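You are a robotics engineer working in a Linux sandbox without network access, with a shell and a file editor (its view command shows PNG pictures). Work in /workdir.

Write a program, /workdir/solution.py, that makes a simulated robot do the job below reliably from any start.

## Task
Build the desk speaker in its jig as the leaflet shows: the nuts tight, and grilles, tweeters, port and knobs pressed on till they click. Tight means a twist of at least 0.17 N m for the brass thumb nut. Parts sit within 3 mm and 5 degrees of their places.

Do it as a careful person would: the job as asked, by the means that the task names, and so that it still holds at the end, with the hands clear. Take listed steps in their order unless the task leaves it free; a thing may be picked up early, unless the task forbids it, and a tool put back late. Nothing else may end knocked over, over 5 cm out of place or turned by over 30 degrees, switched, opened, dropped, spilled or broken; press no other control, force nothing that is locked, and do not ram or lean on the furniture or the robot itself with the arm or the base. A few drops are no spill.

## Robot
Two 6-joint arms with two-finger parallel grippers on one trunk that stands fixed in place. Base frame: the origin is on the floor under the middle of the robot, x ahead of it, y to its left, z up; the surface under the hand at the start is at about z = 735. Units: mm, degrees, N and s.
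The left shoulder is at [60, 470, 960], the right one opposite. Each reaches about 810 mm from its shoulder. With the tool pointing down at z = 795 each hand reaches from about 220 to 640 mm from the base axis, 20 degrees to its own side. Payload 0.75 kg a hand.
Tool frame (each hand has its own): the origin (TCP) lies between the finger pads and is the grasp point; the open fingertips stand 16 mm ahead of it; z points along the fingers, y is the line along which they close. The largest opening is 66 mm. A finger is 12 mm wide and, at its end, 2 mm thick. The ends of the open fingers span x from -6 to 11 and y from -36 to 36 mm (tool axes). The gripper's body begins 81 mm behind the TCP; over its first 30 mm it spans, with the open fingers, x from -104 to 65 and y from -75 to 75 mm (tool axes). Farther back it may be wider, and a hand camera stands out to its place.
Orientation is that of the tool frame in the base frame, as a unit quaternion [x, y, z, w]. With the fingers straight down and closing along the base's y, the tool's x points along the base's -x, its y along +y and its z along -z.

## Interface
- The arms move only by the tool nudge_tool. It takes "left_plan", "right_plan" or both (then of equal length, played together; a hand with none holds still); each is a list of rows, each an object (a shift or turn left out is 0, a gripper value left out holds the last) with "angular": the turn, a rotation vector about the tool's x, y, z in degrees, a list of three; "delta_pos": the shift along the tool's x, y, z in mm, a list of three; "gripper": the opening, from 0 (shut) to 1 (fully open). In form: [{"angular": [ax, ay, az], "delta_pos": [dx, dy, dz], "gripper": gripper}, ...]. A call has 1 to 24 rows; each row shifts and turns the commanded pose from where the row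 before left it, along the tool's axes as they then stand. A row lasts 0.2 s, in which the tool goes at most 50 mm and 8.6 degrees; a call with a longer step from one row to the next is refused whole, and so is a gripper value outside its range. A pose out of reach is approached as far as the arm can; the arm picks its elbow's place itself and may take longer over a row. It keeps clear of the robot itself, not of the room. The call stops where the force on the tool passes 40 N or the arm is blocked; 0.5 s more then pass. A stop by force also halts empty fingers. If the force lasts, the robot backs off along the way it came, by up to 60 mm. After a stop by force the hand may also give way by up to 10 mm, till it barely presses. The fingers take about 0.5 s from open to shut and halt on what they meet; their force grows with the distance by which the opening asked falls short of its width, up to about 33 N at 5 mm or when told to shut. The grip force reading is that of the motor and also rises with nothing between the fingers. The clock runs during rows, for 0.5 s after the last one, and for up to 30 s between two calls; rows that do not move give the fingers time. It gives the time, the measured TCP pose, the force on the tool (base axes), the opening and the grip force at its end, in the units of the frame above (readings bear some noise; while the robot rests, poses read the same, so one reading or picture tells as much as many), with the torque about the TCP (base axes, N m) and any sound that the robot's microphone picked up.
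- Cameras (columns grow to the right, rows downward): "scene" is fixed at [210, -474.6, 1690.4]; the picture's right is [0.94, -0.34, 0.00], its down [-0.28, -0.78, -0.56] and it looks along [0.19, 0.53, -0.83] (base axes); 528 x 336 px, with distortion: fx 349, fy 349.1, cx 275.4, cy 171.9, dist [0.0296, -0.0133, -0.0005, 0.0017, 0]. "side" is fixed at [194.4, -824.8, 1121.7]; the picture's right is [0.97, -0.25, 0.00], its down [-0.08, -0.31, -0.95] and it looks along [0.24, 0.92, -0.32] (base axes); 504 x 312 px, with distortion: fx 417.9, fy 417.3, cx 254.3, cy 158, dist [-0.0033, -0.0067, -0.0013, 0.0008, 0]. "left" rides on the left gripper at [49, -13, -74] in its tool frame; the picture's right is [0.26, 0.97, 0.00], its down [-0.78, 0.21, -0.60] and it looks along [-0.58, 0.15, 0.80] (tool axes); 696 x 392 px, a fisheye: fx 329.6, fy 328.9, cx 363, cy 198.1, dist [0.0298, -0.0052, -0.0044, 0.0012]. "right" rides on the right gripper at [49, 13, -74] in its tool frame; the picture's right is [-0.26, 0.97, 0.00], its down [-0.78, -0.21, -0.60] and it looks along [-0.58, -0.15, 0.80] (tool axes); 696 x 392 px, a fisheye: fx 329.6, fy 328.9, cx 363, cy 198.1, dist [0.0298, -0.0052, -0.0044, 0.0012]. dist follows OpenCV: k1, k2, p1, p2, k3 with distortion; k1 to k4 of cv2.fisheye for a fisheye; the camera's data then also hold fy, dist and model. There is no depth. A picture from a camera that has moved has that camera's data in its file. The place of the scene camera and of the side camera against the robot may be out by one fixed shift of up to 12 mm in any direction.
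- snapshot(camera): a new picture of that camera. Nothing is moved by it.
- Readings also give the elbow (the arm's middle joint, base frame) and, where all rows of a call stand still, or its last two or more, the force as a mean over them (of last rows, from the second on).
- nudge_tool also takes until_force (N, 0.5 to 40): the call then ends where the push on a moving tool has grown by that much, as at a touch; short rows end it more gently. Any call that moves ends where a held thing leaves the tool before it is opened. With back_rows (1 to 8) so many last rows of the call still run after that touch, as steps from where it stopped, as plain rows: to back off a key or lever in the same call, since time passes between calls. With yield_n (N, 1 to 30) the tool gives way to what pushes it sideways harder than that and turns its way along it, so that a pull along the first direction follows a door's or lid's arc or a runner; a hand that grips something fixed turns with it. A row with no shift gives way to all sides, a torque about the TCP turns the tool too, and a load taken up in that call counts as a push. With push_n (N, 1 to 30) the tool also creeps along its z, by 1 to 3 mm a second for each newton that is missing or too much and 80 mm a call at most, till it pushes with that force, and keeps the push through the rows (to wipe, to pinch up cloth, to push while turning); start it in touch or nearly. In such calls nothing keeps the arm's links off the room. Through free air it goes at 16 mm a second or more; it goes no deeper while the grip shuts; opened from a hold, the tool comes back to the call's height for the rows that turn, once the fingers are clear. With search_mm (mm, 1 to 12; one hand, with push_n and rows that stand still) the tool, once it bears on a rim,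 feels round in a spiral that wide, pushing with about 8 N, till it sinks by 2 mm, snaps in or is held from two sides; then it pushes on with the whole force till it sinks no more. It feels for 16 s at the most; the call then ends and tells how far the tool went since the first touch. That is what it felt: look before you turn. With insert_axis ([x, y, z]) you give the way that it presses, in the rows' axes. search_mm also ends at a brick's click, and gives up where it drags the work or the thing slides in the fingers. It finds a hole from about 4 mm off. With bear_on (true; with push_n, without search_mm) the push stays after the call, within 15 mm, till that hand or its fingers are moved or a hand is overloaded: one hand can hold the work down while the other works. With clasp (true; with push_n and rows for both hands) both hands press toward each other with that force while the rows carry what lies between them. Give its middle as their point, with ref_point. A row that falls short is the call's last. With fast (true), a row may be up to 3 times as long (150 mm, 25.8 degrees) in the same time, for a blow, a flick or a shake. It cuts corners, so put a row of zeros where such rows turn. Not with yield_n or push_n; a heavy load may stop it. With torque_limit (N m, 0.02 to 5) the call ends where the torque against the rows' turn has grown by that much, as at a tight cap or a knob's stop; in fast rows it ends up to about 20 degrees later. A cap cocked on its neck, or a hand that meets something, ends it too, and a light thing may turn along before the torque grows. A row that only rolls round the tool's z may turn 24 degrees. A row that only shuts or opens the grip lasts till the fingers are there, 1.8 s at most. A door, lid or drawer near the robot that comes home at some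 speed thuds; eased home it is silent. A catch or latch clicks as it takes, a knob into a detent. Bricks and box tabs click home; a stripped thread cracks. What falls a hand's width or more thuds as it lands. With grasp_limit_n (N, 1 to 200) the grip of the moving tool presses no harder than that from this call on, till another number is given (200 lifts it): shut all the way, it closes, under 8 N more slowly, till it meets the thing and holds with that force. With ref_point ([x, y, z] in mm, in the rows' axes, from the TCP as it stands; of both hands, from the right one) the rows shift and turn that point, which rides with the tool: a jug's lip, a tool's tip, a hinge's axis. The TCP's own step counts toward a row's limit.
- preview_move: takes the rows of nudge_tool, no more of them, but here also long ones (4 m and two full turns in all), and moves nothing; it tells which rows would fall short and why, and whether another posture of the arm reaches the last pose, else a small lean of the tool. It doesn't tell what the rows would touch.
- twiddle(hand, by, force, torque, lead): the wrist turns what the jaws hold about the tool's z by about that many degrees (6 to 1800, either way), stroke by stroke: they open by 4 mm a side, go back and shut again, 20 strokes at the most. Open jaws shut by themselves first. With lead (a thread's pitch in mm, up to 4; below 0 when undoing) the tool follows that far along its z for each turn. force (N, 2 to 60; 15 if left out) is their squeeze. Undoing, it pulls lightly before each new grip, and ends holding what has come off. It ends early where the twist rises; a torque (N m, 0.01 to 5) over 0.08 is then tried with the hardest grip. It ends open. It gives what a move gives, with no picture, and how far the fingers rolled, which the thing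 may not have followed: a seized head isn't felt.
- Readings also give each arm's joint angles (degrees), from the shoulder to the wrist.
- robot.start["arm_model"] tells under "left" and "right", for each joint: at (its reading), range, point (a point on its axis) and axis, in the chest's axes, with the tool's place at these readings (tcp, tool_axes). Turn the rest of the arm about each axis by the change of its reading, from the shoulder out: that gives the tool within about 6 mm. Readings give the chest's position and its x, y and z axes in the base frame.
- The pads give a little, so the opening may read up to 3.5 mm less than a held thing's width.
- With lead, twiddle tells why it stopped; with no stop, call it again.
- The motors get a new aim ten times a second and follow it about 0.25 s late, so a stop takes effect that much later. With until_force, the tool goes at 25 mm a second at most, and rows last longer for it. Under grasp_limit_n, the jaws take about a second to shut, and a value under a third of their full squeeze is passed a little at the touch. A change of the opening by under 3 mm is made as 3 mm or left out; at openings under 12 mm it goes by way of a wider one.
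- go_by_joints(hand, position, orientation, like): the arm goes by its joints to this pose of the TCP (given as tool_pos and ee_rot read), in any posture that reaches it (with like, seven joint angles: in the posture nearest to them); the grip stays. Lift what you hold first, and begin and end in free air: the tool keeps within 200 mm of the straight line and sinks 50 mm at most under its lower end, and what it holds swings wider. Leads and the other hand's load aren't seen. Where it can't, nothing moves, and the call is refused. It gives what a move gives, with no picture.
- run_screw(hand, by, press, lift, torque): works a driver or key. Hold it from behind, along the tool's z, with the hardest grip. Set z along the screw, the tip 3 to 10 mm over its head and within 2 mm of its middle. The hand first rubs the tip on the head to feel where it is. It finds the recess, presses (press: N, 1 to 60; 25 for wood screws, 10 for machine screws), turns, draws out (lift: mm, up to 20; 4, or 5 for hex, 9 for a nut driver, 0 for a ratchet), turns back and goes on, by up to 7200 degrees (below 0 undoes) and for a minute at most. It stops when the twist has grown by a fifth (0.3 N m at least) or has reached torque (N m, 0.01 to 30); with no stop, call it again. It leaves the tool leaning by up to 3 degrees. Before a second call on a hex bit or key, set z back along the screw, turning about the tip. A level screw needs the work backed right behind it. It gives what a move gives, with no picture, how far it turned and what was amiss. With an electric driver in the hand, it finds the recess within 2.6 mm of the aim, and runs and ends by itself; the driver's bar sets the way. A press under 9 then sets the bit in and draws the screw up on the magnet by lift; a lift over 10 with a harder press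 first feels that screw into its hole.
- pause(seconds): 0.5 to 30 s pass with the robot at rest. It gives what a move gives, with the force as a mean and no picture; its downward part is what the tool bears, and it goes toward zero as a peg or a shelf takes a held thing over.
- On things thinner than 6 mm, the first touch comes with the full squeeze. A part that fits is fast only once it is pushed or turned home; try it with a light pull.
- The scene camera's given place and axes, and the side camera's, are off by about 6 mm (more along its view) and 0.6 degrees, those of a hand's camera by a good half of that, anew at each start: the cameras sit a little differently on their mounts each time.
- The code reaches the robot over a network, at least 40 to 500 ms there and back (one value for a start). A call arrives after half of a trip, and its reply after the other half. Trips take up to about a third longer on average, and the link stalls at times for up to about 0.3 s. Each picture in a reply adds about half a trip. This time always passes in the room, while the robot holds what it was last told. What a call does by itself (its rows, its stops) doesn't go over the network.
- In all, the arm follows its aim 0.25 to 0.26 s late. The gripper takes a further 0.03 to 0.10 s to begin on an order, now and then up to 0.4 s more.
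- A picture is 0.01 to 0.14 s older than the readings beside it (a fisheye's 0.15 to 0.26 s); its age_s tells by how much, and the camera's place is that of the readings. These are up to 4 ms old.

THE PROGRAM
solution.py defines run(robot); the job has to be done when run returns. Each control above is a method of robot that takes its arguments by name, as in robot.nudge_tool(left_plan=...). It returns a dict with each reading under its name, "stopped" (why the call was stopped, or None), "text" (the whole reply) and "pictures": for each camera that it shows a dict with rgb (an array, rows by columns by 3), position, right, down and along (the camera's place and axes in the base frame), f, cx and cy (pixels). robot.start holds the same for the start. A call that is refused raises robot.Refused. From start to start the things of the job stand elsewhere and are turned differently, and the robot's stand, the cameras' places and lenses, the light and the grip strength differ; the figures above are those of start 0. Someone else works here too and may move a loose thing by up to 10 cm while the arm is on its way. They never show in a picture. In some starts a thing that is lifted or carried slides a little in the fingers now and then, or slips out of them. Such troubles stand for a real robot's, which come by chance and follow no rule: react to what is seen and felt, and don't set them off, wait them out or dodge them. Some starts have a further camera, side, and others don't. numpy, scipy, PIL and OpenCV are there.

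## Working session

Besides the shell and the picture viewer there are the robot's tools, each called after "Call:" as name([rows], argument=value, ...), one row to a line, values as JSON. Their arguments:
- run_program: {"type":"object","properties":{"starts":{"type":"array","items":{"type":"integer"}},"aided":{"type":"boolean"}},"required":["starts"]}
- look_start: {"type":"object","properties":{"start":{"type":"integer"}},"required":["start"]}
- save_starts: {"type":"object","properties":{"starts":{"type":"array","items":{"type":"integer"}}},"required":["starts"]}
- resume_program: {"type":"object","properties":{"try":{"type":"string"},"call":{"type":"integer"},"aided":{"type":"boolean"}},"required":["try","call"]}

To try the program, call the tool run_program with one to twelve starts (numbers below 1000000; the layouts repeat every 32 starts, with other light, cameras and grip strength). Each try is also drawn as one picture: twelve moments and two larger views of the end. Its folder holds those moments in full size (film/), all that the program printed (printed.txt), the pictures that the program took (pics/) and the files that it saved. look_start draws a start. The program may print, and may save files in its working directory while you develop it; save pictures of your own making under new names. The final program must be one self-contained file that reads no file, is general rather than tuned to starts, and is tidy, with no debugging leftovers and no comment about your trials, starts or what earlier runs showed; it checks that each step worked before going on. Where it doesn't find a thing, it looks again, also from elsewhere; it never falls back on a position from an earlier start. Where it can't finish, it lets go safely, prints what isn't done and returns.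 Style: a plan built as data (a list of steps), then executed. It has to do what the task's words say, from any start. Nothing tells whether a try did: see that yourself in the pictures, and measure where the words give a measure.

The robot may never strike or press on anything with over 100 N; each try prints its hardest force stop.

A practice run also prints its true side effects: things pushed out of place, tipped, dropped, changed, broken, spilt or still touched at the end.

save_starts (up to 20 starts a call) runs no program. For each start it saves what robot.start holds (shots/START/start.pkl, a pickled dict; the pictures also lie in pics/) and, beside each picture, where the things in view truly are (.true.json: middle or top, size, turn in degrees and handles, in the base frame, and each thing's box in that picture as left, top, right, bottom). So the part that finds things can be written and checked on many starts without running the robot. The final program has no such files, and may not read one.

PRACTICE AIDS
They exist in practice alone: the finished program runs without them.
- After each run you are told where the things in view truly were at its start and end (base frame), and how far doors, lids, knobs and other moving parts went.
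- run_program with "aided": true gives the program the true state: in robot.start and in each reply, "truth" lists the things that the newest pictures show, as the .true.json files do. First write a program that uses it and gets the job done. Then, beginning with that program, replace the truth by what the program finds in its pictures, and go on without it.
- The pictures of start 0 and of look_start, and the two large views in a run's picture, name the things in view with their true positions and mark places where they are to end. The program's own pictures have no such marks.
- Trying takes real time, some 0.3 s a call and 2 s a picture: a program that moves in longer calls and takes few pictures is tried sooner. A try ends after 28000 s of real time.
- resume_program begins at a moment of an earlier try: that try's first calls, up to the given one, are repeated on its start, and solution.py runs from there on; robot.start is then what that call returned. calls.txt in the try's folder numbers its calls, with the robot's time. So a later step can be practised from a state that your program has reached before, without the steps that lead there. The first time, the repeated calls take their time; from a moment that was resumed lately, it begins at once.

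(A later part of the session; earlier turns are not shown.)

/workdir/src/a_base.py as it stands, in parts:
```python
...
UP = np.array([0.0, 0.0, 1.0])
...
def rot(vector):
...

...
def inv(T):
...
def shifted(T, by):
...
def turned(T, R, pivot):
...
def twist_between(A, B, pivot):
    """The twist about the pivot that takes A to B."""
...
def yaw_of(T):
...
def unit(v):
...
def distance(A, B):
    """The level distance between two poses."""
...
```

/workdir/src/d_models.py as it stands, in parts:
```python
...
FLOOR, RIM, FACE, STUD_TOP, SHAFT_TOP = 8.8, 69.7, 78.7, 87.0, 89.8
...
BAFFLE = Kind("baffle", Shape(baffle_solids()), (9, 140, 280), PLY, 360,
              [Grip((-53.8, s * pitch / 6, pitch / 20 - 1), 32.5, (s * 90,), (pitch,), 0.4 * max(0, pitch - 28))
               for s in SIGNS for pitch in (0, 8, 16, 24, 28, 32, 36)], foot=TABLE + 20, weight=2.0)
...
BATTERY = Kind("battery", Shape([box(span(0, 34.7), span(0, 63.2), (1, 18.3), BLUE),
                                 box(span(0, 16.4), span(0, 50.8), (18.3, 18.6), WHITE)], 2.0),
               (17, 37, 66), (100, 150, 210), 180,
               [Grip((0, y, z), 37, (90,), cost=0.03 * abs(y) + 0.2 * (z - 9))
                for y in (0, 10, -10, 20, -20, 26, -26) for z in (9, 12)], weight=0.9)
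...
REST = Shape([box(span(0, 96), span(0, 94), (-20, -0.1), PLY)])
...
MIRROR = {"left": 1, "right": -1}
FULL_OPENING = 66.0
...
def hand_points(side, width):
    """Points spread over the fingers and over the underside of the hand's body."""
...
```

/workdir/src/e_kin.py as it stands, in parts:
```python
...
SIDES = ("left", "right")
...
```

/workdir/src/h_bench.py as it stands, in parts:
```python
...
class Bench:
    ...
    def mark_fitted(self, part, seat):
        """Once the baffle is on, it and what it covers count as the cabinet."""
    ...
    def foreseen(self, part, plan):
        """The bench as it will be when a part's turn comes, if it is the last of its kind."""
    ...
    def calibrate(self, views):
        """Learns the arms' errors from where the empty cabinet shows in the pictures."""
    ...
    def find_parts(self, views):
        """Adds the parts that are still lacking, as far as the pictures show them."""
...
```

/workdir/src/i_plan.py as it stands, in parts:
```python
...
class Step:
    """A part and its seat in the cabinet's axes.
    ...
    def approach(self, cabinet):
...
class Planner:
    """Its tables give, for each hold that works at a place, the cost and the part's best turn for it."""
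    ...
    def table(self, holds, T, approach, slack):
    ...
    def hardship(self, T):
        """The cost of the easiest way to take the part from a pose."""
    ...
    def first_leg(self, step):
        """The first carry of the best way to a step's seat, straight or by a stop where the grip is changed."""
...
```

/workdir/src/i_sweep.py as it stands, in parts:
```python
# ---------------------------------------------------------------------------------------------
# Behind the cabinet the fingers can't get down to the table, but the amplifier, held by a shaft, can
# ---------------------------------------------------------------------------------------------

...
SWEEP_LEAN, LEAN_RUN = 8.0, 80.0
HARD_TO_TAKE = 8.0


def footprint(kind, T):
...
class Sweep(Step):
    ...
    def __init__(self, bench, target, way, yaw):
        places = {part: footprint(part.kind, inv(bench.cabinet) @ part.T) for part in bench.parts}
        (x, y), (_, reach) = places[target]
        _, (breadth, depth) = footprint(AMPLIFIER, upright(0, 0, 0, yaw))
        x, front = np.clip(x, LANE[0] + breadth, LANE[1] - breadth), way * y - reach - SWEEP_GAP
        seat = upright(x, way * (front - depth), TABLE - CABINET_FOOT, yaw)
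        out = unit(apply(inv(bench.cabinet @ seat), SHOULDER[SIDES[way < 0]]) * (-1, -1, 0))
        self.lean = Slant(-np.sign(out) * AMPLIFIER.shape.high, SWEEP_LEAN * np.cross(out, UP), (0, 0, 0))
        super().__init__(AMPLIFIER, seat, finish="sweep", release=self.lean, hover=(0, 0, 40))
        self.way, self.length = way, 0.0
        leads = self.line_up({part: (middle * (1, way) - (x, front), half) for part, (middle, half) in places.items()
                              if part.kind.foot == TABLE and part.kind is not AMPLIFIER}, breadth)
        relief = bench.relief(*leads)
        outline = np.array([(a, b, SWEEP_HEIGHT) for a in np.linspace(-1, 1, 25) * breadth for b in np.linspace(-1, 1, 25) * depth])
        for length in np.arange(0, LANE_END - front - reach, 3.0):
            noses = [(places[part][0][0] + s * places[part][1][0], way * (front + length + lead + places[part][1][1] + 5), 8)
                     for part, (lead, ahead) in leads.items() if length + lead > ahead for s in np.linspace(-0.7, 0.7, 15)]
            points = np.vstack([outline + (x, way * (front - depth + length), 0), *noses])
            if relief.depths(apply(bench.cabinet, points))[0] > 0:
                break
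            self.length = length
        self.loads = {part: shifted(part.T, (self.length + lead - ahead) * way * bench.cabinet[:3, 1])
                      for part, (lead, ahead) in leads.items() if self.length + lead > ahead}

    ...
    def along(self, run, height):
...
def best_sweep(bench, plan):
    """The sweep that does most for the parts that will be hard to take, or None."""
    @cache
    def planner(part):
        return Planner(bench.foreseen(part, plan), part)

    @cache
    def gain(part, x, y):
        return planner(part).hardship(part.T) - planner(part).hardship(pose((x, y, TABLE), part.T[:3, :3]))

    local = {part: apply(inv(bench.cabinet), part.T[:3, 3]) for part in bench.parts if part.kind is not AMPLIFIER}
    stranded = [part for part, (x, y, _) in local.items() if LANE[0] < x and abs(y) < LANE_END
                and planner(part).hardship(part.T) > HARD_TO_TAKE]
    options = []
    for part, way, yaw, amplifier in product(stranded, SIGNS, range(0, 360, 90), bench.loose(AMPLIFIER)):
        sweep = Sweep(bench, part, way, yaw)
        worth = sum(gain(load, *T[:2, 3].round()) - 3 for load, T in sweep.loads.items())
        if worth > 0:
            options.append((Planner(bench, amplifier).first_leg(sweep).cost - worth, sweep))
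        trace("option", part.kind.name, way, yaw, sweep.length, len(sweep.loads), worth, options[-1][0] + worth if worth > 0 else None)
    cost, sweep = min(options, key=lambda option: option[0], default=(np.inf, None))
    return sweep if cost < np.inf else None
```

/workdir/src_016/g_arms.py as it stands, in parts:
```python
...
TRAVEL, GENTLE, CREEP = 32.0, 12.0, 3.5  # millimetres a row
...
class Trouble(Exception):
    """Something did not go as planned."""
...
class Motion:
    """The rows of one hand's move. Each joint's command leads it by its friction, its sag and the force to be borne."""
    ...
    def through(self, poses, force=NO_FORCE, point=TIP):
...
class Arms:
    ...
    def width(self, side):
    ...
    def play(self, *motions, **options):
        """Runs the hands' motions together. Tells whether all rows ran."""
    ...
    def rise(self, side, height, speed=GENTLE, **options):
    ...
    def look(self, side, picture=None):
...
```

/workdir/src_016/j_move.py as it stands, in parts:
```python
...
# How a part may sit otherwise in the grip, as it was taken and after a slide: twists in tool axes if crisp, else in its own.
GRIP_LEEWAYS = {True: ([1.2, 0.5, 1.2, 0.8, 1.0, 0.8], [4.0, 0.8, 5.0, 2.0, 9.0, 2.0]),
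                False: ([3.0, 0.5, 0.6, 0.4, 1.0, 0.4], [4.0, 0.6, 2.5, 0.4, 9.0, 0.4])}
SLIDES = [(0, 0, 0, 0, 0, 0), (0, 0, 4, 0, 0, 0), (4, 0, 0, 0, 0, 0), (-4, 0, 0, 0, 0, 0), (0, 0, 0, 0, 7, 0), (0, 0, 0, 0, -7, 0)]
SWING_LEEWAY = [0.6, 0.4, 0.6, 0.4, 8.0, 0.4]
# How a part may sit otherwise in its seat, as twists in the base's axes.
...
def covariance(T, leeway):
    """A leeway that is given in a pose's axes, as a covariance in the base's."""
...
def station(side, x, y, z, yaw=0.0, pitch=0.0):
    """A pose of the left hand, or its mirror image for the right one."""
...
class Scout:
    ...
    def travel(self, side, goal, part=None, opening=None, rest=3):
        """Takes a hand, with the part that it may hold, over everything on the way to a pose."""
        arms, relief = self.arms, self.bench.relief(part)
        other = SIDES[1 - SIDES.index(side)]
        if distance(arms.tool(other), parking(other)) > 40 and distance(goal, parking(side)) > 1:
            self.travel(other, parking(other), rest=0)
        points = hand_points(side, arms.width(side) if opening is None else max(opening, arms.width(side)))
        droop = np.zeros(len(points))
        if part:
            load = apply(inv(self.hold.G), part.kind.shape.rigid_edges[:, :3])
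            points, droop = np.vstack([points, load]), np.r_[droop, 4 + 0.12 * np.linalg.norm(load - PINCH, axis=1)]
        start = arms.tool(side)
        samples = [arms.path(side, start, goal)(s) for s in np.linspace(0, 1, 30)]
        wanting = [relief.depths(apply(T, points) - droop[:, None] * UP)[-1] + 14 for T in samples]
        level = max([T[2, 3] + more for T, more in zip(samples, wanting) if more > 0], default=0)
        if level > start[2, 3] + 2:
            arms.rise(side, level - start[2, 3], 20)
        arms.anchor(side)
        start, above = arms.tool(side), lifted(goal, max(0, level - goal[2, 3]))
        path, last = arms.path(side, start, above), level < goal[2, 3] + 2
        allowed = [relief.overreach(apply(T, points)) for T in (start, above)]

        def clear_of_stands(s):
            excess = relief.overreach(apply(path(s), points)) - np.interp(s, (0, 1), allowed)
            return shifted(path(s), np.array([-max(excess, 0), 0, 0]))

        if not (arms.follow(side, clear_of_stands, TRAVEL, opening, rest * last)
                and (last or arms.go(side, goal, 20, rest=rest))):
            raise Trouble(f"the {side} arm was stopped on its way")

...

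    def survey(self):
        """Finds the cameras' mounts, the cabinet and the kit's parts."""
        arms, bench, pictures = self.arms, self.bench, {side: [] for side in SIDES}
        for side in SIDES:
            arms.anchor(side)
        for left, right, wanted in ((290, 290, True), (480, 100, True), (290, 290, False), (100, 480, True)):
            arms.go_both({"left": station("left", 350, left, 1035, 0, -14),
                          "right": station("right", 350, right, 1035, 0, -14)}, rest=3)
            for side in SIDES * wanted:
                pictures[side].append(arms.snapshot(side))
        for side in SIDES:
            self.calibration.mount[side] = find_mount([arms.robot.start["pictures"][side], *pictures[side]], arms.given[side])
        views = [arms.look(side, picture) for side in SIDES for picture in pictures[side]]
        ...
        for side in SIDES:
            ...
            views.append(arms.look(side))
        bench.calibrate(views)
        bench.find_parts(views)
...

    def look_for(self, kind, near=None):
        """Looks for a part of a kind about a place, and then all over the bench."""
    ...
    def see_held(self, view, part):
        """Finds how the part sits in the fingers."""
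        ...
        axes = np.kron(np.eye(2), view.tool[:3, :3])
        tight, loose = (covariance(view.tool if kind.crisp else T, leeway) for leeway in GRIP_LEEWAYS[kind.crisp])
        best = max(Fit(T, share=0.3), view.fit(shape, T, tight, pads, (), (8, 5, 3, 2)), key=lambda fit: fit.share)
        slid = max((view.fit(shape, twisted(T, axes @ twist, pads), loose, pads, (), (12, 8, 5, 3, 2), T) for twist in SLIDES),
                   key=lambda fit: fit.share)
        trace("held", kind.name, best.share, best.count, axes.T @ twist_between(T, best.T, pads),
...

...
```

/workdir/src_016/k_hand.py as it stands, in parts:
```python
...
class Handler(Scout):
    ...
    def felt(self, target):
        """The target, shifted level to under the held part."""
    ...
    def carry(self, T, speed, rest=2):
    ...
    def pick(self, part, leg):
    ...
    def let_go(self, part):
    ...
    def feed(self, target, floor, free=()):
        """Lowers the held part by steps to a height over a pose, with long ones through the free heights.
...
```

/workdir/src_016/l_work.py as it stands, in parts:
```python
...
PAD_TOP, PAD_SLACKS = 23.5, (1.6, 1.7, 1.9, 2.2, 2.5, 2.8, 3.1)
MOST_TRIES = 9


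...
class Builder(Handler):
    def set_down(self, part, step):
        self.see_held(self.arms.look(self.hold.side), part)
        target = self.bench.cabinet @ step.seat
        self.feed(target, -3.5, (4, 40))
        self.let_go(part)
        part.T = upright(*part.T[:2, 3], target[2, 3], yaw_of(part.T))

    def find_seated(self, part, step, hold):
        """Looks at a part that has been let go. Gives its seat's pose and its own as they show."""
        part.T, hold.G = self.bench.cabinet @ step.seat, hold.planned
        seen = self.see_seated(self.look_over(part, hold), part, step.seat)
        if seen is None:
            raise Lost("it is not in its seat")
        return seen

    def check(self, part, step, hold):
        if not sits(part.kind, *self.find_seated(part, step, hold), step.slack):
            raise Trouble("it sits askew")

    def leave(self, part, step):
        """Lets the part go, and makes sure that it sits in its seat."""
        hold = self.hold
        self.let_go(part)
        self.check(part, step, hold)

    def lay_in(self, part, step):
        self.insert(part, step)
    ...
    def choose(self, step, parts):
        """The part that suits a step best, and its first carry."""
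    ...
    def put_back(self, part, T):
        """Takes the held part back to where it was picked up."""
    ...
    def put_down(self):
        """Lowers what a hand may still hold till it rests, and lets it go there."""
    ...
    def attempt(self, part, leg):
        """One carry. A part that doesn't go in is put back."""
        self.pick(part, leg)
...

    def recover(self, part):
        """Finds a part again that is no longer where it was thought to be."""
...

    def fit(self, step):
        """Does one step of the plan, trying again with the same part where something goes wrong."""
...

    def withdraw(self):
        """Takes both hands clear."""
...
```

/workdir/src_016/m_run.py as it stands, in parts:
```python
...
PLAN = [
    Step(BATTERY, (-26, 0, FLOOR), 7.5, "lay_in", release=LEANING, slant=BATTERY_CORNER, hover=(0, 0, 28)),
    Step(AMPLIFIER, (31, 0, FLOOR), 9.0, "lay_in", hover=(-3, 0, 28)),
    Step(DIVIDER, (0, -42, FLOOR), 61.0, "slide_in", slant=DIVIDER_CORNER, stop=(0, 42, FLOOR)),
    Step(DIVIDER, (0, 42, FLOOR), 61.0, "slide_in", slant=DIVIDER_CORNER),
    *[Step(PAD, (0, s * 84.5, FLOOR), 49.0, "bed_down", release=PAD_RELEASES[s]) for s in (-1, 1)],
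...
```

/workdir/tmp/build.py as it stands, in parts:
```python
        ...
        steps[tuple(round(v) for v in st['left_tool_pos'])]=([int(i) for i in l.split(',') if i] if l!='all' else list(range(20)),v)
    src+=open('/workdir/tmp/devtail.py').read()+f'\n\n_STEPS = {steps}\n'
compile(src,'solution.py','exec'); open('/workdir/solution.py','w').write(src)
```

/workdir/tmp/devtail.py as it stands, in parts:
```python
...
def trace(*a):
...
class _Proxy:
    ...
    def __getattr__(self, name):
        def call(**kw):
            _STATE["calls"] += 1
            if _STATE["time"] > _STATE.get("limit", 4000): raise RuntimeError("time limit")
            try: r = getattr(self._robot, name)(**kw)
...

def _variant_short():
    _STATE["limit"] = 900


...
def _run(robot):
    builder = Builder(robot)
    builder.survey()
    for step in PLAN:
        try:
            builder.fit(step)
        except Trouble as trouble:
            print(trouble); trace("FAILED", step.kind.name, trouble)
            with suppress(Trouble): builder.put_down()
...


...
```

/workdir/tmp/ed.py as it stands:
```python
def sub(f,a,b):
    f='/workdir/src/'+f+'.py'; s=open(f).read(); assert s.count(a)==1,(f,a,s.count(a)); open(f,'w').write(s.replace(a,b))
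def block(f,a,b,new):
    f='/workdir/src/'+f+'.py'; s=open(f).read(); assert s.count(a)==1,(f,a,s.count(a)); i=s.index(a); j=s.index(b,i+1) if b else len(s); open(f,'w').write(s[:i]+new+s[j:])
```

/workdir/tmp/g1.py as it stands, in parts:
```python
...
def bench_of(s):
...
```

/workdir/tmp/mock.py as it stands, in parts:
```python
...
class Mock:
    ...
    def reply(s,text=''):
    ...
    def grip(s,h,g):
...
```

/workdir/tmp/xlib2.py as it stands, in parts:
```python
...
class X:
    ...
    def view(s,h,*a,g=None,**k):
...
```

View /workdir/tmp/a.png

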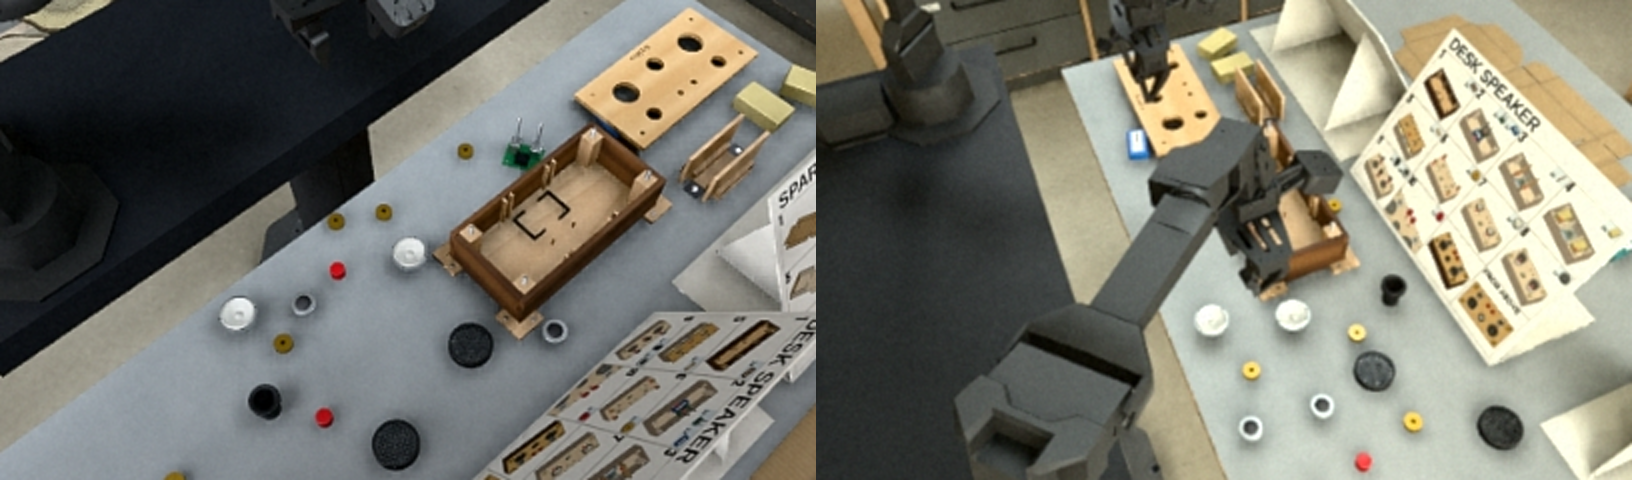

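```bash
cd /workdir/tmp; cat > e.py <<'EOF'
exec(open('ed.py').read())
sub('i_sweep','''# Behind the cabinet the fingers can't get down to the table, but the amplifier, held by a shaft, can
''','''# Getting at awkward parts. The fingers can't get down behind the cabinet, but the amplifier's board can
''')
sub('i_sweep','''HARD_TO_TAKE = 8.0
''','''HARD_TO_TAKE = 8.0
RAIL, BAFFLE_SHIFT, BAFFLE_TIP = 46.0, 65.0, 7.6
''')
sub('i_sweep','''release=self.lean, hover=(0, 0, 40))''','''release=self.lean, hover=(0, 0, RIM + 6))''')
sub('i_sweep','''        trace("option", part.kind.name, way, yaw, sweep.length, len(sweep.loads), worth, options[-1][0] + worth if worth > 0 else None)
''','')
sub('i_sweep','''    return sweep if cost < np.inf else None
''','''    return sweep if cost < np.inf else None


def uncovering(bench):
    """Where the battery lies under the baffle, the step that shifts that on its rest till its far end is on the table."""
    rest = next((T for shape, T in bench.fixtures if shape is REST), None)
    if rest is None or distance(bench.loose(BAFFLE)[0].T, rest) > BAFFLE_SHIFT / 2:
        return None
    away = unit((rest - bench.cabinet)[:3, 3] * (0, 1, 0))
    T = turned(shifted(rest, BAFFLE_SHIFT * away), rot(BAFFLE_TIP * np.cross(UP, away)), rest[:3, 3] + RAIL * away)
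    for battery in bench.loose(BATTERY):
        after = bench.foreseen(battery, ())
        after.loose(BAFFLE)[0].T = T
        if Planner(bench, battery).hardship(battery.T) - Planner(after, battery).hardship(battery.T) < HARD_TO_TAKE:
            return None
    return Step(BAFFLE, inv(bench.cabinet) @ T, hover=(0, 0, 14))
''')
# survey
block('j_move','''        for side in SIDES:
            x, y = bench.cabinet[:2, 3] * (1, MIRROR[side])''','''        bench.calibrate(views)''','''        views += [self.look_along(side) for side in SIDES]
''')
sub('j_move','''    def survey(self):''','''    def look_along(self, side):
        """A picture along the cabinet from one of its ends, in which the table behind it shows too."""
        x, y = self.bench.cabinet[:2, 3] * (1, MIRROR[side])
        self.travel(side, station(side, x + 30, y + 215, 985, -80), opening=FULL_OPENING)
        return self.arms.look(side)

    def survey(self):''')
sub('j_move','''hand_points(side, arms.width(side) if opening is None else max(opening, arms.width(side)))''','''hand_points(side, round(max(opening or 0, arms.width(side))))''')
block('l_work','''        target = self.bench.cabinet @ step.seat
        self.feed(target, -3.5, (4, 40))''','''    def find_seated''','''        target = self.bench.cabinet @ step.seat
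        self.feed(target, -3.5, (4, 40))
        target = self.felt(target)
        self.let_go(part)
        part.T = target

    def sweep(self, part, step):
        """Lowers the amplifier into the lane and pushes along it, as long as the hand keeps up."""
        arms, side, cabinet = self.arms, self.hold.side, self.bench.cabinet
        self.see_held(arms.look(side), part)
        if not self.feed(cabinet @ step.release, SWEEP_HEIGHT, (18, RIM + 20)):
            raise Trouble("it does not get down behind the cabinet")
        runs = np.linspace(0, step.length, int(step.length / SWEEP_SPEED) + 2)[1:]
        for stage in np.array_split(runs, len(runs) // 7 + 1):
            poses = [cabinet @ step.along(run, SWEEP_HEIGHT) for run in stage]
            ran = arms.play(Motion(arms, side).through([T @ self.hold.G for T in poses]).rest(1))
            lag = step.way * (poses[-1] - self.held)[1, 3]
            trace("sweep", stage[-1], twist_between(poses[-1], self.held, poses[-1][:3, 3]), arms.reply[side + "_force"])
            if not ran or lag > SWEEP_GAP:
                break
        self.carry(shifted(self.held, -SWEEP_GAP * step.way * cabinet[:3, 1]), 2 * CREEP, rest=0)
        arms.rise(side, 30)

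''')
sub('l_work','MOST_TRIES = 9\n','SWEEP_SPEED = 6.0\nMOST_TRIES, MOST_SWEEPS = 9, 5\n')
block('l_work','''        """One carry. A part that doesn't go in is put back."""''','''    def recover''','''        """One carry. A part that doesn't go in, or has served as a tool, is put back."""
        self.pick(part, leg)
        source = part.T @ inv(leg.last_turn)
        try:
            self.travel(leg.hold.side, leg.step.approach(self.bench.cabinet) @ leg.hold.G, part)
            getattr(self, leg.step.finish)(part, leg.step)
        except Lost:
            raise
        except Trouble:
            if self.hold:
                self.bench.awkward.append(self.bench.cabinet @ leg.step.release @ leg.hold.planned)
                self.put_back(part, source)
            raise
        if self.hold:
            self.put_back(part, source)

''')
block('l_work','''    def fit(self, step):''','''    def withdraw''','''    def perform(self, step):
        """Does a step, trying again with the same part where something goes wrong. Gives the part."""
        parts, self.bench.awkward = self.bench.loose(step.kind) or [self.look_for(step.kind)], []
        for _ in range(MOST_TRIES):
            part, leg = self.choose(step, parts)
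            parts = [part]
            try:
                self.attempt(part, leg)
                if leg.step is step:
                    return part
            except Trouble as trouble:
                trace("LOST" if isinstance(trouble, Lost) else "TROUBLE", step.kind.name, trouble)
                if isinstance(trouble, Lost) or self.hold:
                    parts = [self.recover(part)]
        raise Trouble(f"the {step.kind.name} could not be brought to its place")

    def prepare(self, plan):
        """Bares the battery, and sweeps out what lies behind the cabinet, where the fingers would not get at them."""
        bench = self.bench
        if step := uncovering(bench):
            self.perform(step)
            bench.find_parts([self.look_along(side) for side in SIDES])
        for _ in range(MOST_SWEEPS):
            step = best_sweep(bench, plan)
            if step is None:
                break
            trace("SWEEP", step.way, yaw_of(step.seat), step.seat[:2, 3], step.length, [(part.kind.name, T[:2, 3].round().tolist()) for part, T in step.loads.items()])
            self.perform(step)
            bench.parts = [part for part in bench.parts if part not in step.loads]
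            bench.find_parts([self.look_along(side) for side in SIDES])
        self.bench.awkward = []

    def fit(self, step):
        self.bench.mark_fitted(self.perform(step), step.seat)

''')
sub('m_run','''        builder.survey()
''','''        builder.survey()
        builder.prepare(PLAN)
''')
# see_held for round kinds
sub('j_move','''GRIP_LEEWAYS = {True: ([1.2, 0.5, 1.2, 0.8, 1.0, 0.8], [4.0, 0.8, 5.0, 2.0, 9.0, 2.0]),
                False: ([3.0, 0.5, 0.6, 0.4, 1.0, 0.4], [4.0, 0.6, 2.5, 0.4, 9.0, 0.4])}
''','''CRISP_LEEWAYS = [1.2, 0.5, 1.2, 0.8, 1.0, 0.8], [4.0, 0.8, 5.0, 2.0, 9.0, 2.0]
ROUND_LEEWAYS = [1.2, 0.5, 1.2, 0.4, 0.5, 0.4], [4.0, 0.8, 5.0, 0.5, 0.8, 0.5]
VAGUE_LEEWAYS = [3.0, 0.5, 0.6, 0.4, 1.0, 0.4], [4.0, 0.6, 2.5, 0.4, 9.0, 0.4]
''')
sub('j_move','''        tight, loose = (covariance(view.tool if kind.crisp else T, leeway) for leeway in GRIP_LEEWAYS[kind.crisp])
''','''        leeways = ROUND_LEEWAYS if kind.round else CRISP_LEEWAYS if kind.crisp else VAGUE_LEEWAYS
        tight, loose = (covariance(view.tool if kind.crisp else T, leeway) for leeway in leeways)
''')
sub('j_move','''(12, 8, 5, 3, 2), T) for twist in SLIDES),
                   key=lambda fit: fit.share)''','''(12, 8, 5, 3, 2), T)
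                    for twist in SHIFTS + PIVOTS * (not kind.round)), key=lambda fit: fit.share)''')
sub('j_move','''SLIDES = [(0, 0, 0, 0, 0, 0), (0, 0, 4, 0, 0, 0), (4, 0, 0, 0, 0, 0), (-4, 0, 0, 0, 0, 0), (0, 0, 0, 0, 7, 0), (0, 0, 0, 0, -7, 0)]
''','''SHIFTS = [(0, 0, 0, 0, 0, 0), (0, 0, 4, 0, 0, 0), (4, 0, 0, 0, 0, 0), (-4, 0, 0, 0, 0, 0)]
PIVOTS = [(0, 0, 0, 0, 7, 0), (0, 0, 0, 0, -7, 0)]
''')
s=open('devtail.py').read()
s=s.replace('_STATE.get("limit", 4000)','_STATE.get("limit", 2900)').replace('''    builder.survey()
    for step in PLAN:''','''    builder.survey()
    try: builder.prepare(_FULL)
    except Trouble as trouble:
        print(trouble); trace("FAILED prepare", trouble)
        with suppress(Trouble): builder.put_down()
    for step in PLAN:''').replace('def _variant_short','_FULL = list(PLAN)\n\n\ndef _variant_short')
open('devtail.py','w').write(s)
EOF
python3 e.py; cat mock.py | head -120; python3 - <<'EOF'
from g1 import *
for s in range(32):
    b=bench_of(s); st=uncovering(b); bt=b.loose(BATTERY)[0]
    if st or s==14:
        leg=Planner(b,b.loose(BAFFLE)[0]).first_leg(st); h0=Planner(b,bt).hardship(bt.T); b.loose(BAFFLE)[0].T=b.cabinet@st.seat
        print(s,h0,Planner(b,bt).hardship(bt.T),leg.cost,leg.hold.pitch,leg.hold.grip.point)
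        bt.fitted=True; leg=Planner(b,b.loose(BAFFLE)[0]).first_leg(PLAN[6]); print(leg.cost,leg.hold.pitch)
EOF
```

```text
import sys,os,pickle,numpy as np
os.makedirs('/tmp/mock',exist_ok=True); os.chdir('/tmp/mock'); sys.path.insert(0,'/workdir/tmp')
exec(open('/workdir/solution.py').read())
from truths import things
KINDS={'control amplifier':(AMPLIFIER,90),'battery pack':(BATTERY,90),'ply divider':(DIVIDER,0),'damping pad':(PAD,90),'front baffle':(BAFFLE,90),'brass thumb nut':(NUT,0),'full range driver':(DRIVER,0),'driver grille':(GRILLE,0),'small tweeter':(TWEETER,0)}
def layout(s):
    W=[[KINDS[t['name']][0],upright(*t['centre'][:2],t['foot_top_z'][0],t['yaw']+KINDS[t['name']][1])] for t in things(s)]
    B=[T for k,T in W if k is BAFFLE][0]; C=upright(B[0,3]+70,B[1,3]-328,CABINET_FOOT); rng=np.random.default_rng(s)
    for k,n in ((NUT,4),(DRIVER,2),(GRILLE,2),(TWEETER,2),(PORT,1),(KNOB,2)):
        while sum(w[0] is k for w in W)<n:
            T=upright(*(C[:2,3]+rng.uniform((-190,-480),(130,-190))),TABLE)
            if all(distance(T,U)>k.radius+j.radius+15 for j,U in W): W.append([k,T])
    return W,C
class Mock:
    class Refused(Exception): pass
    def __init__(s,n):
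        s.start=st=pickle.load(open(f'/workdir/shots/{n}/start.pkl','rb')); s.W,s.C=layout(n); s.t=0; s.held={}
        rd=lambda h:pose(st[h+'_tool_pos'],Rotation.from_quat(st[h+'_ee_rot']).as_matrix())
        s.cmd={h:rd(h) for h in SIDES}; s.q={h:joints_of(h,rd(h)) for h in SIDES}; s.w=dict.fromkeys(SIDES,66.)
        s.given={h:inv(rd(h))@picture_pose(st['pictures'][h]) for h in SIDES}; s.mount={h:find_mount([st['pictures'][h]],s.given[h]) for h in SIDES}
        s.err={h:np.random.default_rng(n+len(h)).normal(0,1,6)*[1,.4,.6,2,1.5,2] for h in SIDES}; s.rack=[T for k,T in s.W if k is DIVIDER]; s.rack=s.rack[0]*.5+s.rack[1]*.5
    def true(s,h): return chain(h,s.q[h]+s.err[h])[2]
    def step(s,h):
        c=joints_of(h,s.cmd[h]); old=s.q[h].copy()
        if h in s.held: k=s.held[h][0][0]; c=c-lead_for(h,s.q[h],k.weight*UP,apply(s.held[h][1],k.middle))
        a,b=(c-joint_lag(h,s.q[h],k*np.ones(6)*1.1) for k in (1,-1)); s.q[h]=np.clip(s.q[h],a,b)
        if h in s.held:
            k=s.held[h][0][0]; U=inv(s.C)@s.true(h)@s.held[h][1]; U0=inv(s.C)@chain(h,old+s.err[h])[2]@s.held[h][1]
            if abs(U[0,3])<70 and abs(U[1,3])<140:
                low={NUT:FACE+7,GRILLE:FACE+1,PORT:FACE-33,TWEETER:FACE-8,KNOB:FACE+3}.get(k,-99)
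                if U[2,3]<low and U[2,3]<U0[2,3]: s.q[h]=old; s.snap|=np.random.rand()<.05
                if k is NUT and U[2,3]>FACE+9 and U[2,3]>U0[2,3] and s.t-s.__dict__.get("fast_t",-99)<6: s.q[h]=old
        if stretch(h,s.cmd[h])>604.5 or abs(c[5])>175 or c[4]<17 or abs(c[3])>140: trace('MOCK reach',stretch(h,s.cmd[h]),c)
        if h in s.held: w,G=s.held[h]; w[1]=s.true(h)@G
    def tq(s): return float(np.random.choice([0.02,0.02,0.02,0.1,0.3]))
    def reply(s,text=''):
        s.t+=.7; r=dict(stopped=None,text=text,time=s.t)
        for h in SIDES:
            T=chain(h,s.q[h])[2]; r.update({h+'_tool_pos':T[:3,3].round(1),h+'_ee_rot':Rotation.from_matrix(T[:3,:3]).as_quat().round(3),h+'_width':s.w[h],h+'_force':[0,0,0],h+'_torque':[0,0,s.tq()],h+'_grip_force':0,h+'_joint angles':np.insert(s.q[h]*JOINT_SIGNS[h],2,0).round(1)})
        return r
    def grip(s,h,g):
        if h in s.held and g>s.w[h]:
            w=s.held.pop(h)[0]; U=inv(s.C)@w[1]; w[1]=upright(*w[1][:2,3],w[0].foot,yaw_of(w[1]))
            for st in PLAN:
                if st.kind is w[0] and distance(st.seat,U)<6: w[1][2,3]=CABINET_FOOT+st.seat[2,3]
        if g==0 and h not in s.held:
            tip=apply(s.true(h),TIP); d,w,gr=min(((np.linalg.norm(apply(w[1],gr.point)-tip),w,gr) for w in s.W for gr in w[0].grips),key=lambda a:a[0])
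            if d<8: s.held[h]=w,inv(s.true(h))@w[1]; s.w[h]=gr.width-1
        if h not in s.held: s.w[h]=g
    def nudge_tool(s,**kw):
        s.snap=False
        if kw.get('fast'): s.fast_t=s.t
        for h in SIDES:
            rows=kw.get(h+'_plan',[]); assert len(rows)<=24
            for r in rows:
                d,a=r.get('delta_pos',[0,0,0]),r.get('angular',[0,0,0]); k=3 if kw.get('fast') else 1; assert np.linalg.norm(d)<=50*k and np.linalg.norm(a)<=8.6*k
                s.cmd[h]=s.cmd[h]@pose(d,rot(a)); s.step(h); s.t+=.2
                if 'gripper' in r: s.grip(h,66*r['gripper'])
        s.snap|=any(apply(s.true(h),TIP)[2]<CABINET_FOOT+FACE-8 and h not in s.held and abs(s.true(h)[1,3]-s.C[1,3])<140 and abs(s.true(h)[0,3]-s.C[0,3])<80 for h in SIDES)
        return s.reply('snap' if s.snap else '')
    def go_by_joints(s,hand,position,orientation,like): s.cmd[hand]=pose(position,Rotation.from_quat(orientation).as_matrix()); s.step(hand); return s.reply()
    def pause(s,seconds): return s.reply()
    def twiddle(s,hand,**k): s.held.pop(hand,0); s.w[hand]=33; return s.reply('twist')
    def snapshot(s,camera):
        h=camera; p=dict(s.start['pictures'][h]); T=chain(h,s.q[h])[2]@s.given[h]; p.update(position=T[:3,3],right=T[:3,0],down=T[:3,1],along=T[:3,2])
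        v=View(p,s.true(h)@s.mount[h]); px=np.dstack(np.meshgrid(np.arange(696.),np.arange(392.))).reshape(-1,2)
        col=cast_scene([(CABINET.shape,s.C),(RACK,s.rack)]+[(k.shape,U) for k,U in s.W],v.eye,v.rays(px))[1].reshape(392,696,3)
        for c in finger_pieces(s.w[h]): v.hide(apply(s.true(h),c),1)
        p['rgb']=(col*np.where(v.free,1,.1)[...,None]).astype(np.uint8); return dict(stopped=None,text='',pictures={h:p})
if __name__=='__main__':
    m=Mock(int(sys.argv[1]))
    if sys.argv[2:]: PLAN=[PLAN[int(i)] for i in sys.argv[2].split(',')]
    MOST_TRIES=4; run(m)
    for k,T in m.W:
        U=inv(m.C)@T
        if abs(U[0,3])<70 and abs(U[1,3])<140: print(k.name,U[:3,3],'%.1f %.1f'%(yaw_of(U),tilt_of(U)))
14 40.0 0.8986273470557402 5.057951014983354 8 [-53.8    1.33  -0.6 ]
2.7230002478491206 0
19 24.479171143008834 1.465637236877059 4.178355270248844 8 [-53.8    1.33  -0.6 ]
3.4085853742348746 16
```

```bash
cd /workdir/tmp; cat > e.py <<'EOF'
exec(open('ed.py').read())
sub('i_sweep',''' or distance(bench.loose(BAFFLE)[0].T, rest) > BAFFLE_SHIFT / 2:''',':')
EOF
python3 e.py; python3 build.py; ls ../shots | tr '\n' ' '; timeout 500 python3 mock.py 19 0 2>&1 | tail; grep -v "places\|kind\|feed" /tmp/mock/trace.txt | cut -c1-200 | tail -50
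```

```text
0 1 10 11 12 13 14 15 16 17 18 19 2 20 21 22 23 24 25 26 27 28 29 3 30 31 4 5 6 7 8 9 the battery is out of reach
robot 649 s, real 139 s, 323 calls
battery [-21.51   5.03   0.7 ] -0.0 0.0
167 335s sweep 81.79 [-0.14 -0.01 -0.98 0.05 0.03 0.00] [0, 0, 0]
168 337s sweep 116.84 [-0.33 -0.05 -1.04 0.06 0.07 -0.02] [0, 0, 0]
169 339s sweep 151.89 [-0.13 -0.06 -0.97 -0.00 0.07 0.03] [0, 0, 0]
170 342s sweep 186.95 [-0.17 -0.06 -0.93 0.01 0.07 0.02] [0, 0, 0]
171 344s sweep 222.00 [-0.19 -0.10 -0.78 -0.01 0.08 0.01] [0, 0, 0]
178 358s held amplifier 0.98 276 [-0.00 0.02 0.02 0.02 -0.00 -0.00] 0.98 [-0.00 0.02 0.02 0.02 -0.00 -0.00]
193 389s SWEEP 1 180.00 [114.2 -84.9] 222.00 [('nut', [635.0, 257.0])]
193 389s LEG amplifier 23.51 sweep left 42 0 [390.5 155.3 735.3] 72.93 [644.4 -5.33 735.0] -61.17
196 397s sight amplifier 0.90 388 0.87 [0.45 -0.44 0.03 0.04 -0.03 0.04]
198 402s down [-0.39 -0.14 -0.83]
199 403s down [-0.33 -0.29 -0.94]
200 404s shut 5.00 0 [-0.33 -0.29 -0.94]
206 416s held amplifier 0.96 272 [0.15 0.40 0.14 -0.12 -0.10 0.07] 0.96 [0.16 0.41 0.15 -0.11 -0.10 0.08]
217 436s sweep 40.89 [-0.18 -0.13 -0.93 0.01 0.08 0.01] [0, 0, 0]
218 439s sweep 81.79 [-0.22 0.04 -0.95 0.02 0.05 0.01] [0, 0, 0]
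219 441s sweep 116.84 [-0.30 -0.04 -1.00 0.01 0.09 -0.00] [0, 0, 0]
220 443s sweep 151.89 [-0.15 -0.06 -0.95 0.02 0.05 0.02] [0, 0, 0]
221 445s sweep 186.95 [-0.17 -0.04 -0.81 0.03 0.03 -0.01] [0, 0, 0]
222 447s sweep 222.00 [-0.19 -0.23 -0.86 0.00 0.08 0.02] [0, 0, 0]
229 461s held amplifier 0.96 273 [0.00 0.01 0.02 0.01 -0.00 -0.00] 0.96 [-0.00 0.01 0.02 0.01 -0.00 0.00]
244 492s SWEEP 1 180.00 [114.2 -85.2] 222.00 [('nut', [635.0, 257.0])]
244 492s LEG amplifier 23.52 sweep left 42 0 [391.0 154.9 735.4] 72.97 [644.4 -5.66 735.0] -61.17
247 500s sight amplifier 0.90 386 0.87 [0.37 -0.49 -0.00 -0.02 0.01 0.00]
249 505s down [-0.42 -0.19 -0.92]
250 507s down [-0.44 -0.25 -0.82]
251 508s shut 5.00 0 [-0.44 -0.25 -0.82]
257 519s held amplifier 0.96 273 [0.12 0.40 0.14 -0.15 -0.12 0.06] 0.96 [0.12 0.40 0.16 -0.14 -0.12 0.06]
268 540s sweep 40.89 [-0.26 -0.12 -1.01 0.02 0.08 0.00] [0, 0, 0]
269 542s sweep 81.79 [-0.21 -0.02 -1.02 0.02 0.04 0.01] [0, 0, 0]
270 544s sweep 116.84 [-0.38 -0.04 -0.97 0.01 0.11 -0.03] [0, 0, 0]
271 546s sweep 151.89 [-0.24 -0.07 -0.93 0.01 0.08 -0.02] [0, 0, 0]
272 548s sweep 186.95 [-0.23 -0.03 -0.89 0.02 0.07 0.02] [0, 0, 0]
273 550s sweep 222.00 [-0.11 -0.07 -0.86 0.02 0.04 -0.01] [0, 0, 0]
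280 565s held amplifier 0.97 274 [-0.00 0.01 0.02 0.01 -0.00 -0.00] 0.97 [-0.00 0.01 0.01 0.01 -0.00 -0.00]
295 596s LEG battery 4.69 lay_in left 20 0 [368.3 320.9 735.0] 75.96 [504.2 79.6 743.1] -87.38
298 603s sight battery 1.00 228 0.97 [-0.57 0.35 0.04 0.11 -0.01 -0.08]
300 608s down [0.08 -0.24 -0.47]
301 609s shut 36.00 0 [0.08 -0.24 -0.47]
307 622s held battery 1.00 208 [0.19 0.35 0.01 -0.10 -0.05 0.04] 1.00 [0.19 0.35 0.02 -0.11 -0.05 0.05]
307 622s host 0.98 550 [-0.23 0.32 -0.20 -0.06 -0.01 0.01]
307 622s line up [-1.12 0.27 -23.3 0.05 0.20 -0.02]
309 624s held battery 0.98 204 [-0.00 0.00 0.01 -0.01 -0.01 -0.00] 0.98 [-0.00 0.00 0.01 -0.02 -0.00 0.00]
309 624s host 0.98 607 [-0.25 0.35 -0.17 -0.06 0.01 -0.00]
309 624s line up [-0.52 0.15 -1.10 0.06 0.12 -0.03]
313 631s corner in [0.07 0.11 3.49 -0.01 -0.06 0.01]
314 634s dipped [3.85 4.86 2.47 0.29 -0.29 0.20]
320 643s host 0.95 919 [-0.26 0.29 -0.15 -0.07 -0.04 -0.03]
320 643s seated battery 0.80 164 0.66 [4.40 -1.40 -7.68 -0.54 0.24 -0.07]
320 643s TROUBLE battery it sits askew
320 643s FAILED battery the battery is out of reach
```

```bash
cd /workdir/tmp; cat t24.py ct.py tt.py ov.py cs.sh
```

```text
from fitsdb import *
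D=[]
for s in (16,21,18,27,12,4,7,10,26,25,19,24):
    run=f'015_start{s}'; L=pickle.load(open(f'/workdir/runs/{run}/log.pkl','rb')); n=0; truth={}
    for e in L:
        if 'name' in e:
            n+=1
            if 'reply' in e and e['reply'].get('truth'): truth[n]=e['reply']['truth']
    lines=[l.split() for l in open(f'/workdir/runs/{run}/trace.txt')]
    legs=[(int(w[0]),w[3],w[5],float(w[7])) for w in lines if w[2]=='LEG']
    F=fits(run)
    for i,(c,kind,fin,pitch) in enumerate(legs):
        if kind!='pad' or fin!='bed_down': continue
        end=legs[i+1][0] if i+1<len(legs) else 1e9
        H=[f for f in F if c<f['call']<=end and f['fit']=='held']
        if not H: continue
        f=H[-1]; host=[g for g in F if g['call']==f['call'] and g['fit']=='host'][0]
        T=f['poses'][0]; mid=apply(T,PAD.middle); G=inv(T)@f['tool']; tip=apply(G,TIP)
        t=min([t for t in truth[f['call']] if 'pad' in t['name']],key=lambda t:np.linalg.norm(np.array(t['centre'])-mid))
        ds=[u for u in truth[f['call']] if 'divider' in u['name'] and abs(u['centre'][2]-774)<2 and abs(u['centre'][1]-mid[1])<140]
        cab=host['poses'][0]
        d=min(ds,key=lambda u:abs(u['centre'][1]-mid[1])); dl=apply(inv(cab),d['centre']); off=dl-(0,np.sign(dl[1])*42,39.5)
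        e=apply(inv(cab),t['centre'])-off-apply(inv(cab),mid)
        S=[g for g in F if f['call']<g['call']<=end and g['fit']=='seated']
        line=[w for w in lines if S and int(w[0])==S[0]['call'] and w[2]=='seated']
        print(s,f['call'],f['side'],pitch,'tip in part',tip.round(1),'tilt',t.get('tilt'),'%.1f'%tilt_of(T),'truth-est',e.round(1),'placed',' '.join(line[0][7:9]) if line else '')
        D.append(dict(f,first=H[0],err=e,pitch=pitch))
pickle.dump(D,open('pad.pkl','wb'))
"""ct.py run_start [from [to]] : compact trace"""
import sys,re
r=sys.argv[1]; a=int(sys.argv[2]) if len(sys.argv)>2 else 0; b=int(sys.argv[3]) if len(sys.argv)>3 else 10**9
out=[];cur=''
def nums(s): return [float(x) for x in re.findall(r'-?\d+\.?\d*',s)]
def f(v): return ' '.join(('%.1f'%x).replace('-0.0','0').replace('0.0','0') if abs(x)<.05 else ('%.1f'%x if abs(x)<100 else '%.0f'%x) for x in v)
for l in open(f'/workdir/runs/{r}/trace.txt'):
    m=re.match(r'(\d+) (\d+)s (.*)',l)
    if not m: continue
    c,t,s=int(m[1]),m[2],m[3]
    if not a<=c<=b: continue
    w=s.split()[0]; n=nums(s)
    if w in('places','kind','calibrate','calibration','mount','cabinet','host','down','lean') or 'go_by_j' in s and w=='SAID': continue
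    if w=='feed': cur+=' f%.0f/%.0f'%(n[0],n[3]); continue
    if w=='scrub': cur+=' s%.0f'%n[3]; continue
    if w=='held':
        big=max(map(abs,n[2:8]))>2 or (n[8]>n[0]+.12)
        if big: cur+=' held(%.2f %s)'%((n[8],f(n[9:])) if n[8]>n[0]+.12 else (n[0],f(n[2:8])))
        continue
    if w=='line': cur+=' L'; continue
    if w=='shut': cur+=' shut%.1f'%n[0]; continue
    if w=='sight': cur+=' sight(q%.2f %s)'%(n[2],f(n[3:6]+n[8:])); continue
    if w=='dipped': cur+=' dip(%s)'%f(n[:3]); continue
    if w=='press': cur+=' p%.0f/%.1f'%(n[0],n[3]); continue
    if w=='stroke': cur+=' st(%.1f %.2f)'%(n[0],n[1]); continue
    if w=='tighten': cur+=' t%.0f/%.2f'%(n[0],n[1]); continue
    if w=='seated': cur+=' seat(q%.2f %s)'%(n[2],f(n[3:])); continue
    if w=='CHECK': continue
    s=re.sub(r'(-?\d+\.\d)\d',r'\1',s)
    if w=='LEG': out.append(cur); cur='%d %ss %s'%(c,t,s[4:150])
    else: cur+=' |%d %s|'%(c,s[:150])
out.append(cur); print('\n'.join(x for x in out if x))
"""tt.py run from to name... : truth of the things that move, per call, with the arm's force"""
import pickle,sys,numpy as np
r,a,b=sys.argv[1],int(sys.argv[2]),int(sys.argv[3]); names=sys.argv[4:]
L=pickle.load(open(f'/workdir/runs/{r}/log.pkl','rb')); n=0; last=set()
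for e in L:
    if 'name' not in e: continue
    n+=1
    if 'reply' not in e or n>b: continue
    R=e['reply']; now={(t['name'].split()[-1],*map(int,t['centre']),int(t['yaw']),t['tilt']) for t in R.get('truth',[]) if not names or any(x in t['name'] for x in names)}
    if n>=a:
        s=[s for s in('left','right') if s+'_plan' in e['kw']]
        arm=' '.join('%s p%s F%s w%.1f'%(x[0],np.round(R[x+'_tool_pos']).astype(int).tolist(),np.round(R[x+'_force']).astype(int).tolist(),R[x+'_width']) for x in s).replace(', ',' ')
        if now-last or '-a' in names: print(n,arm or e['name'],' '.join(str(x).replace("'",'').replace(', ',' ') for x in sorted(now-last)))
    last=now or last
import sys,cv2,numpy as np
# ov.py run cols name... (overlay jpgs; optional crop via env C=x0,y0,x1,y1 ; scale S)
import os
run=sys.argv[1]; cols=int(sys.argv[2]); ims=[]
S=float(os.environ.get('S',0.6)); C=os.environ.get('C')
import glob
for n in sys.argv[3:]:
    r=run
    if '/' in n: r,n=n.split('/'); r=run.split('_')[0]+'_start'+r
    num,_,tag=n.partition('_')
    f=sorted(glob.glob(f'/workdir/runs/{r}/o{int(num):04d}_{tag}*.jpg'))[-1]
    im=cv2.imread(f)
    if C: x0,y0,x1,y1=map(int,C.split(',')); im=im[y0:y1,x0:x1]
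    im=cv2.resize(im,None,fx=S,fy=S,interpolation=cv2.INTER_AREA)
    cv2.putText(im,r[-2:].strip('t')+' '+os.path.basename(f)[1:-4],(4,16),0,.5,(0,255,255),1,cv2.LINE_AA); ims.append(im)
while len(ims)%cols: ims.append(ims[0]*0)
cv2.imwrite('/workdir/tmp/a.png',np.vstack([np.hstack(ims[i:i+cols]) for i in range(0,len(ims),cols)]))
#!/bin/bash
# cs.sh run kindregex starts...
r=$1; k=$2; shift; shift
for s in "$@"; do echo "== $s"; python ct.py ${r}_start$s | grep -E "^[0-9]+ [0-9]+s ($k)" | sed -E 's/\|[0-9]+ corner in[^|]*\|//g; s/ \[[-0-9. ]*\] (-?[0-9.]+) \[[-0-9. ]*\] (-?[0-9.]+) / y\1>\2 /; s/\|[0-9]+ far end \[[-0-9.]* [-0-9.]* ([-0-9.]*)\]\|/far\1/g; s/\|[0-9]+ swing ([0-9.]*) ([0-9]*) \[[-0-9.]* [-0-9.]* [-0-9.]* [-0-9.]* ([-0-9.]*) [-0-9.]*\]\|/sw(\1 \2 \3)/g; s/\|[0-9]+ squared \[[-0-9.]* [-0-9.]* ([-0-9.]*)[^|]*\|/SQ\1/g; s/\|[0-9]+ settle \[([-0-9.]* [-0-9.]* [-0-9.]*)[^|]*\|/se(\1)/g' | cut -c1-${W:-1100}; done
```

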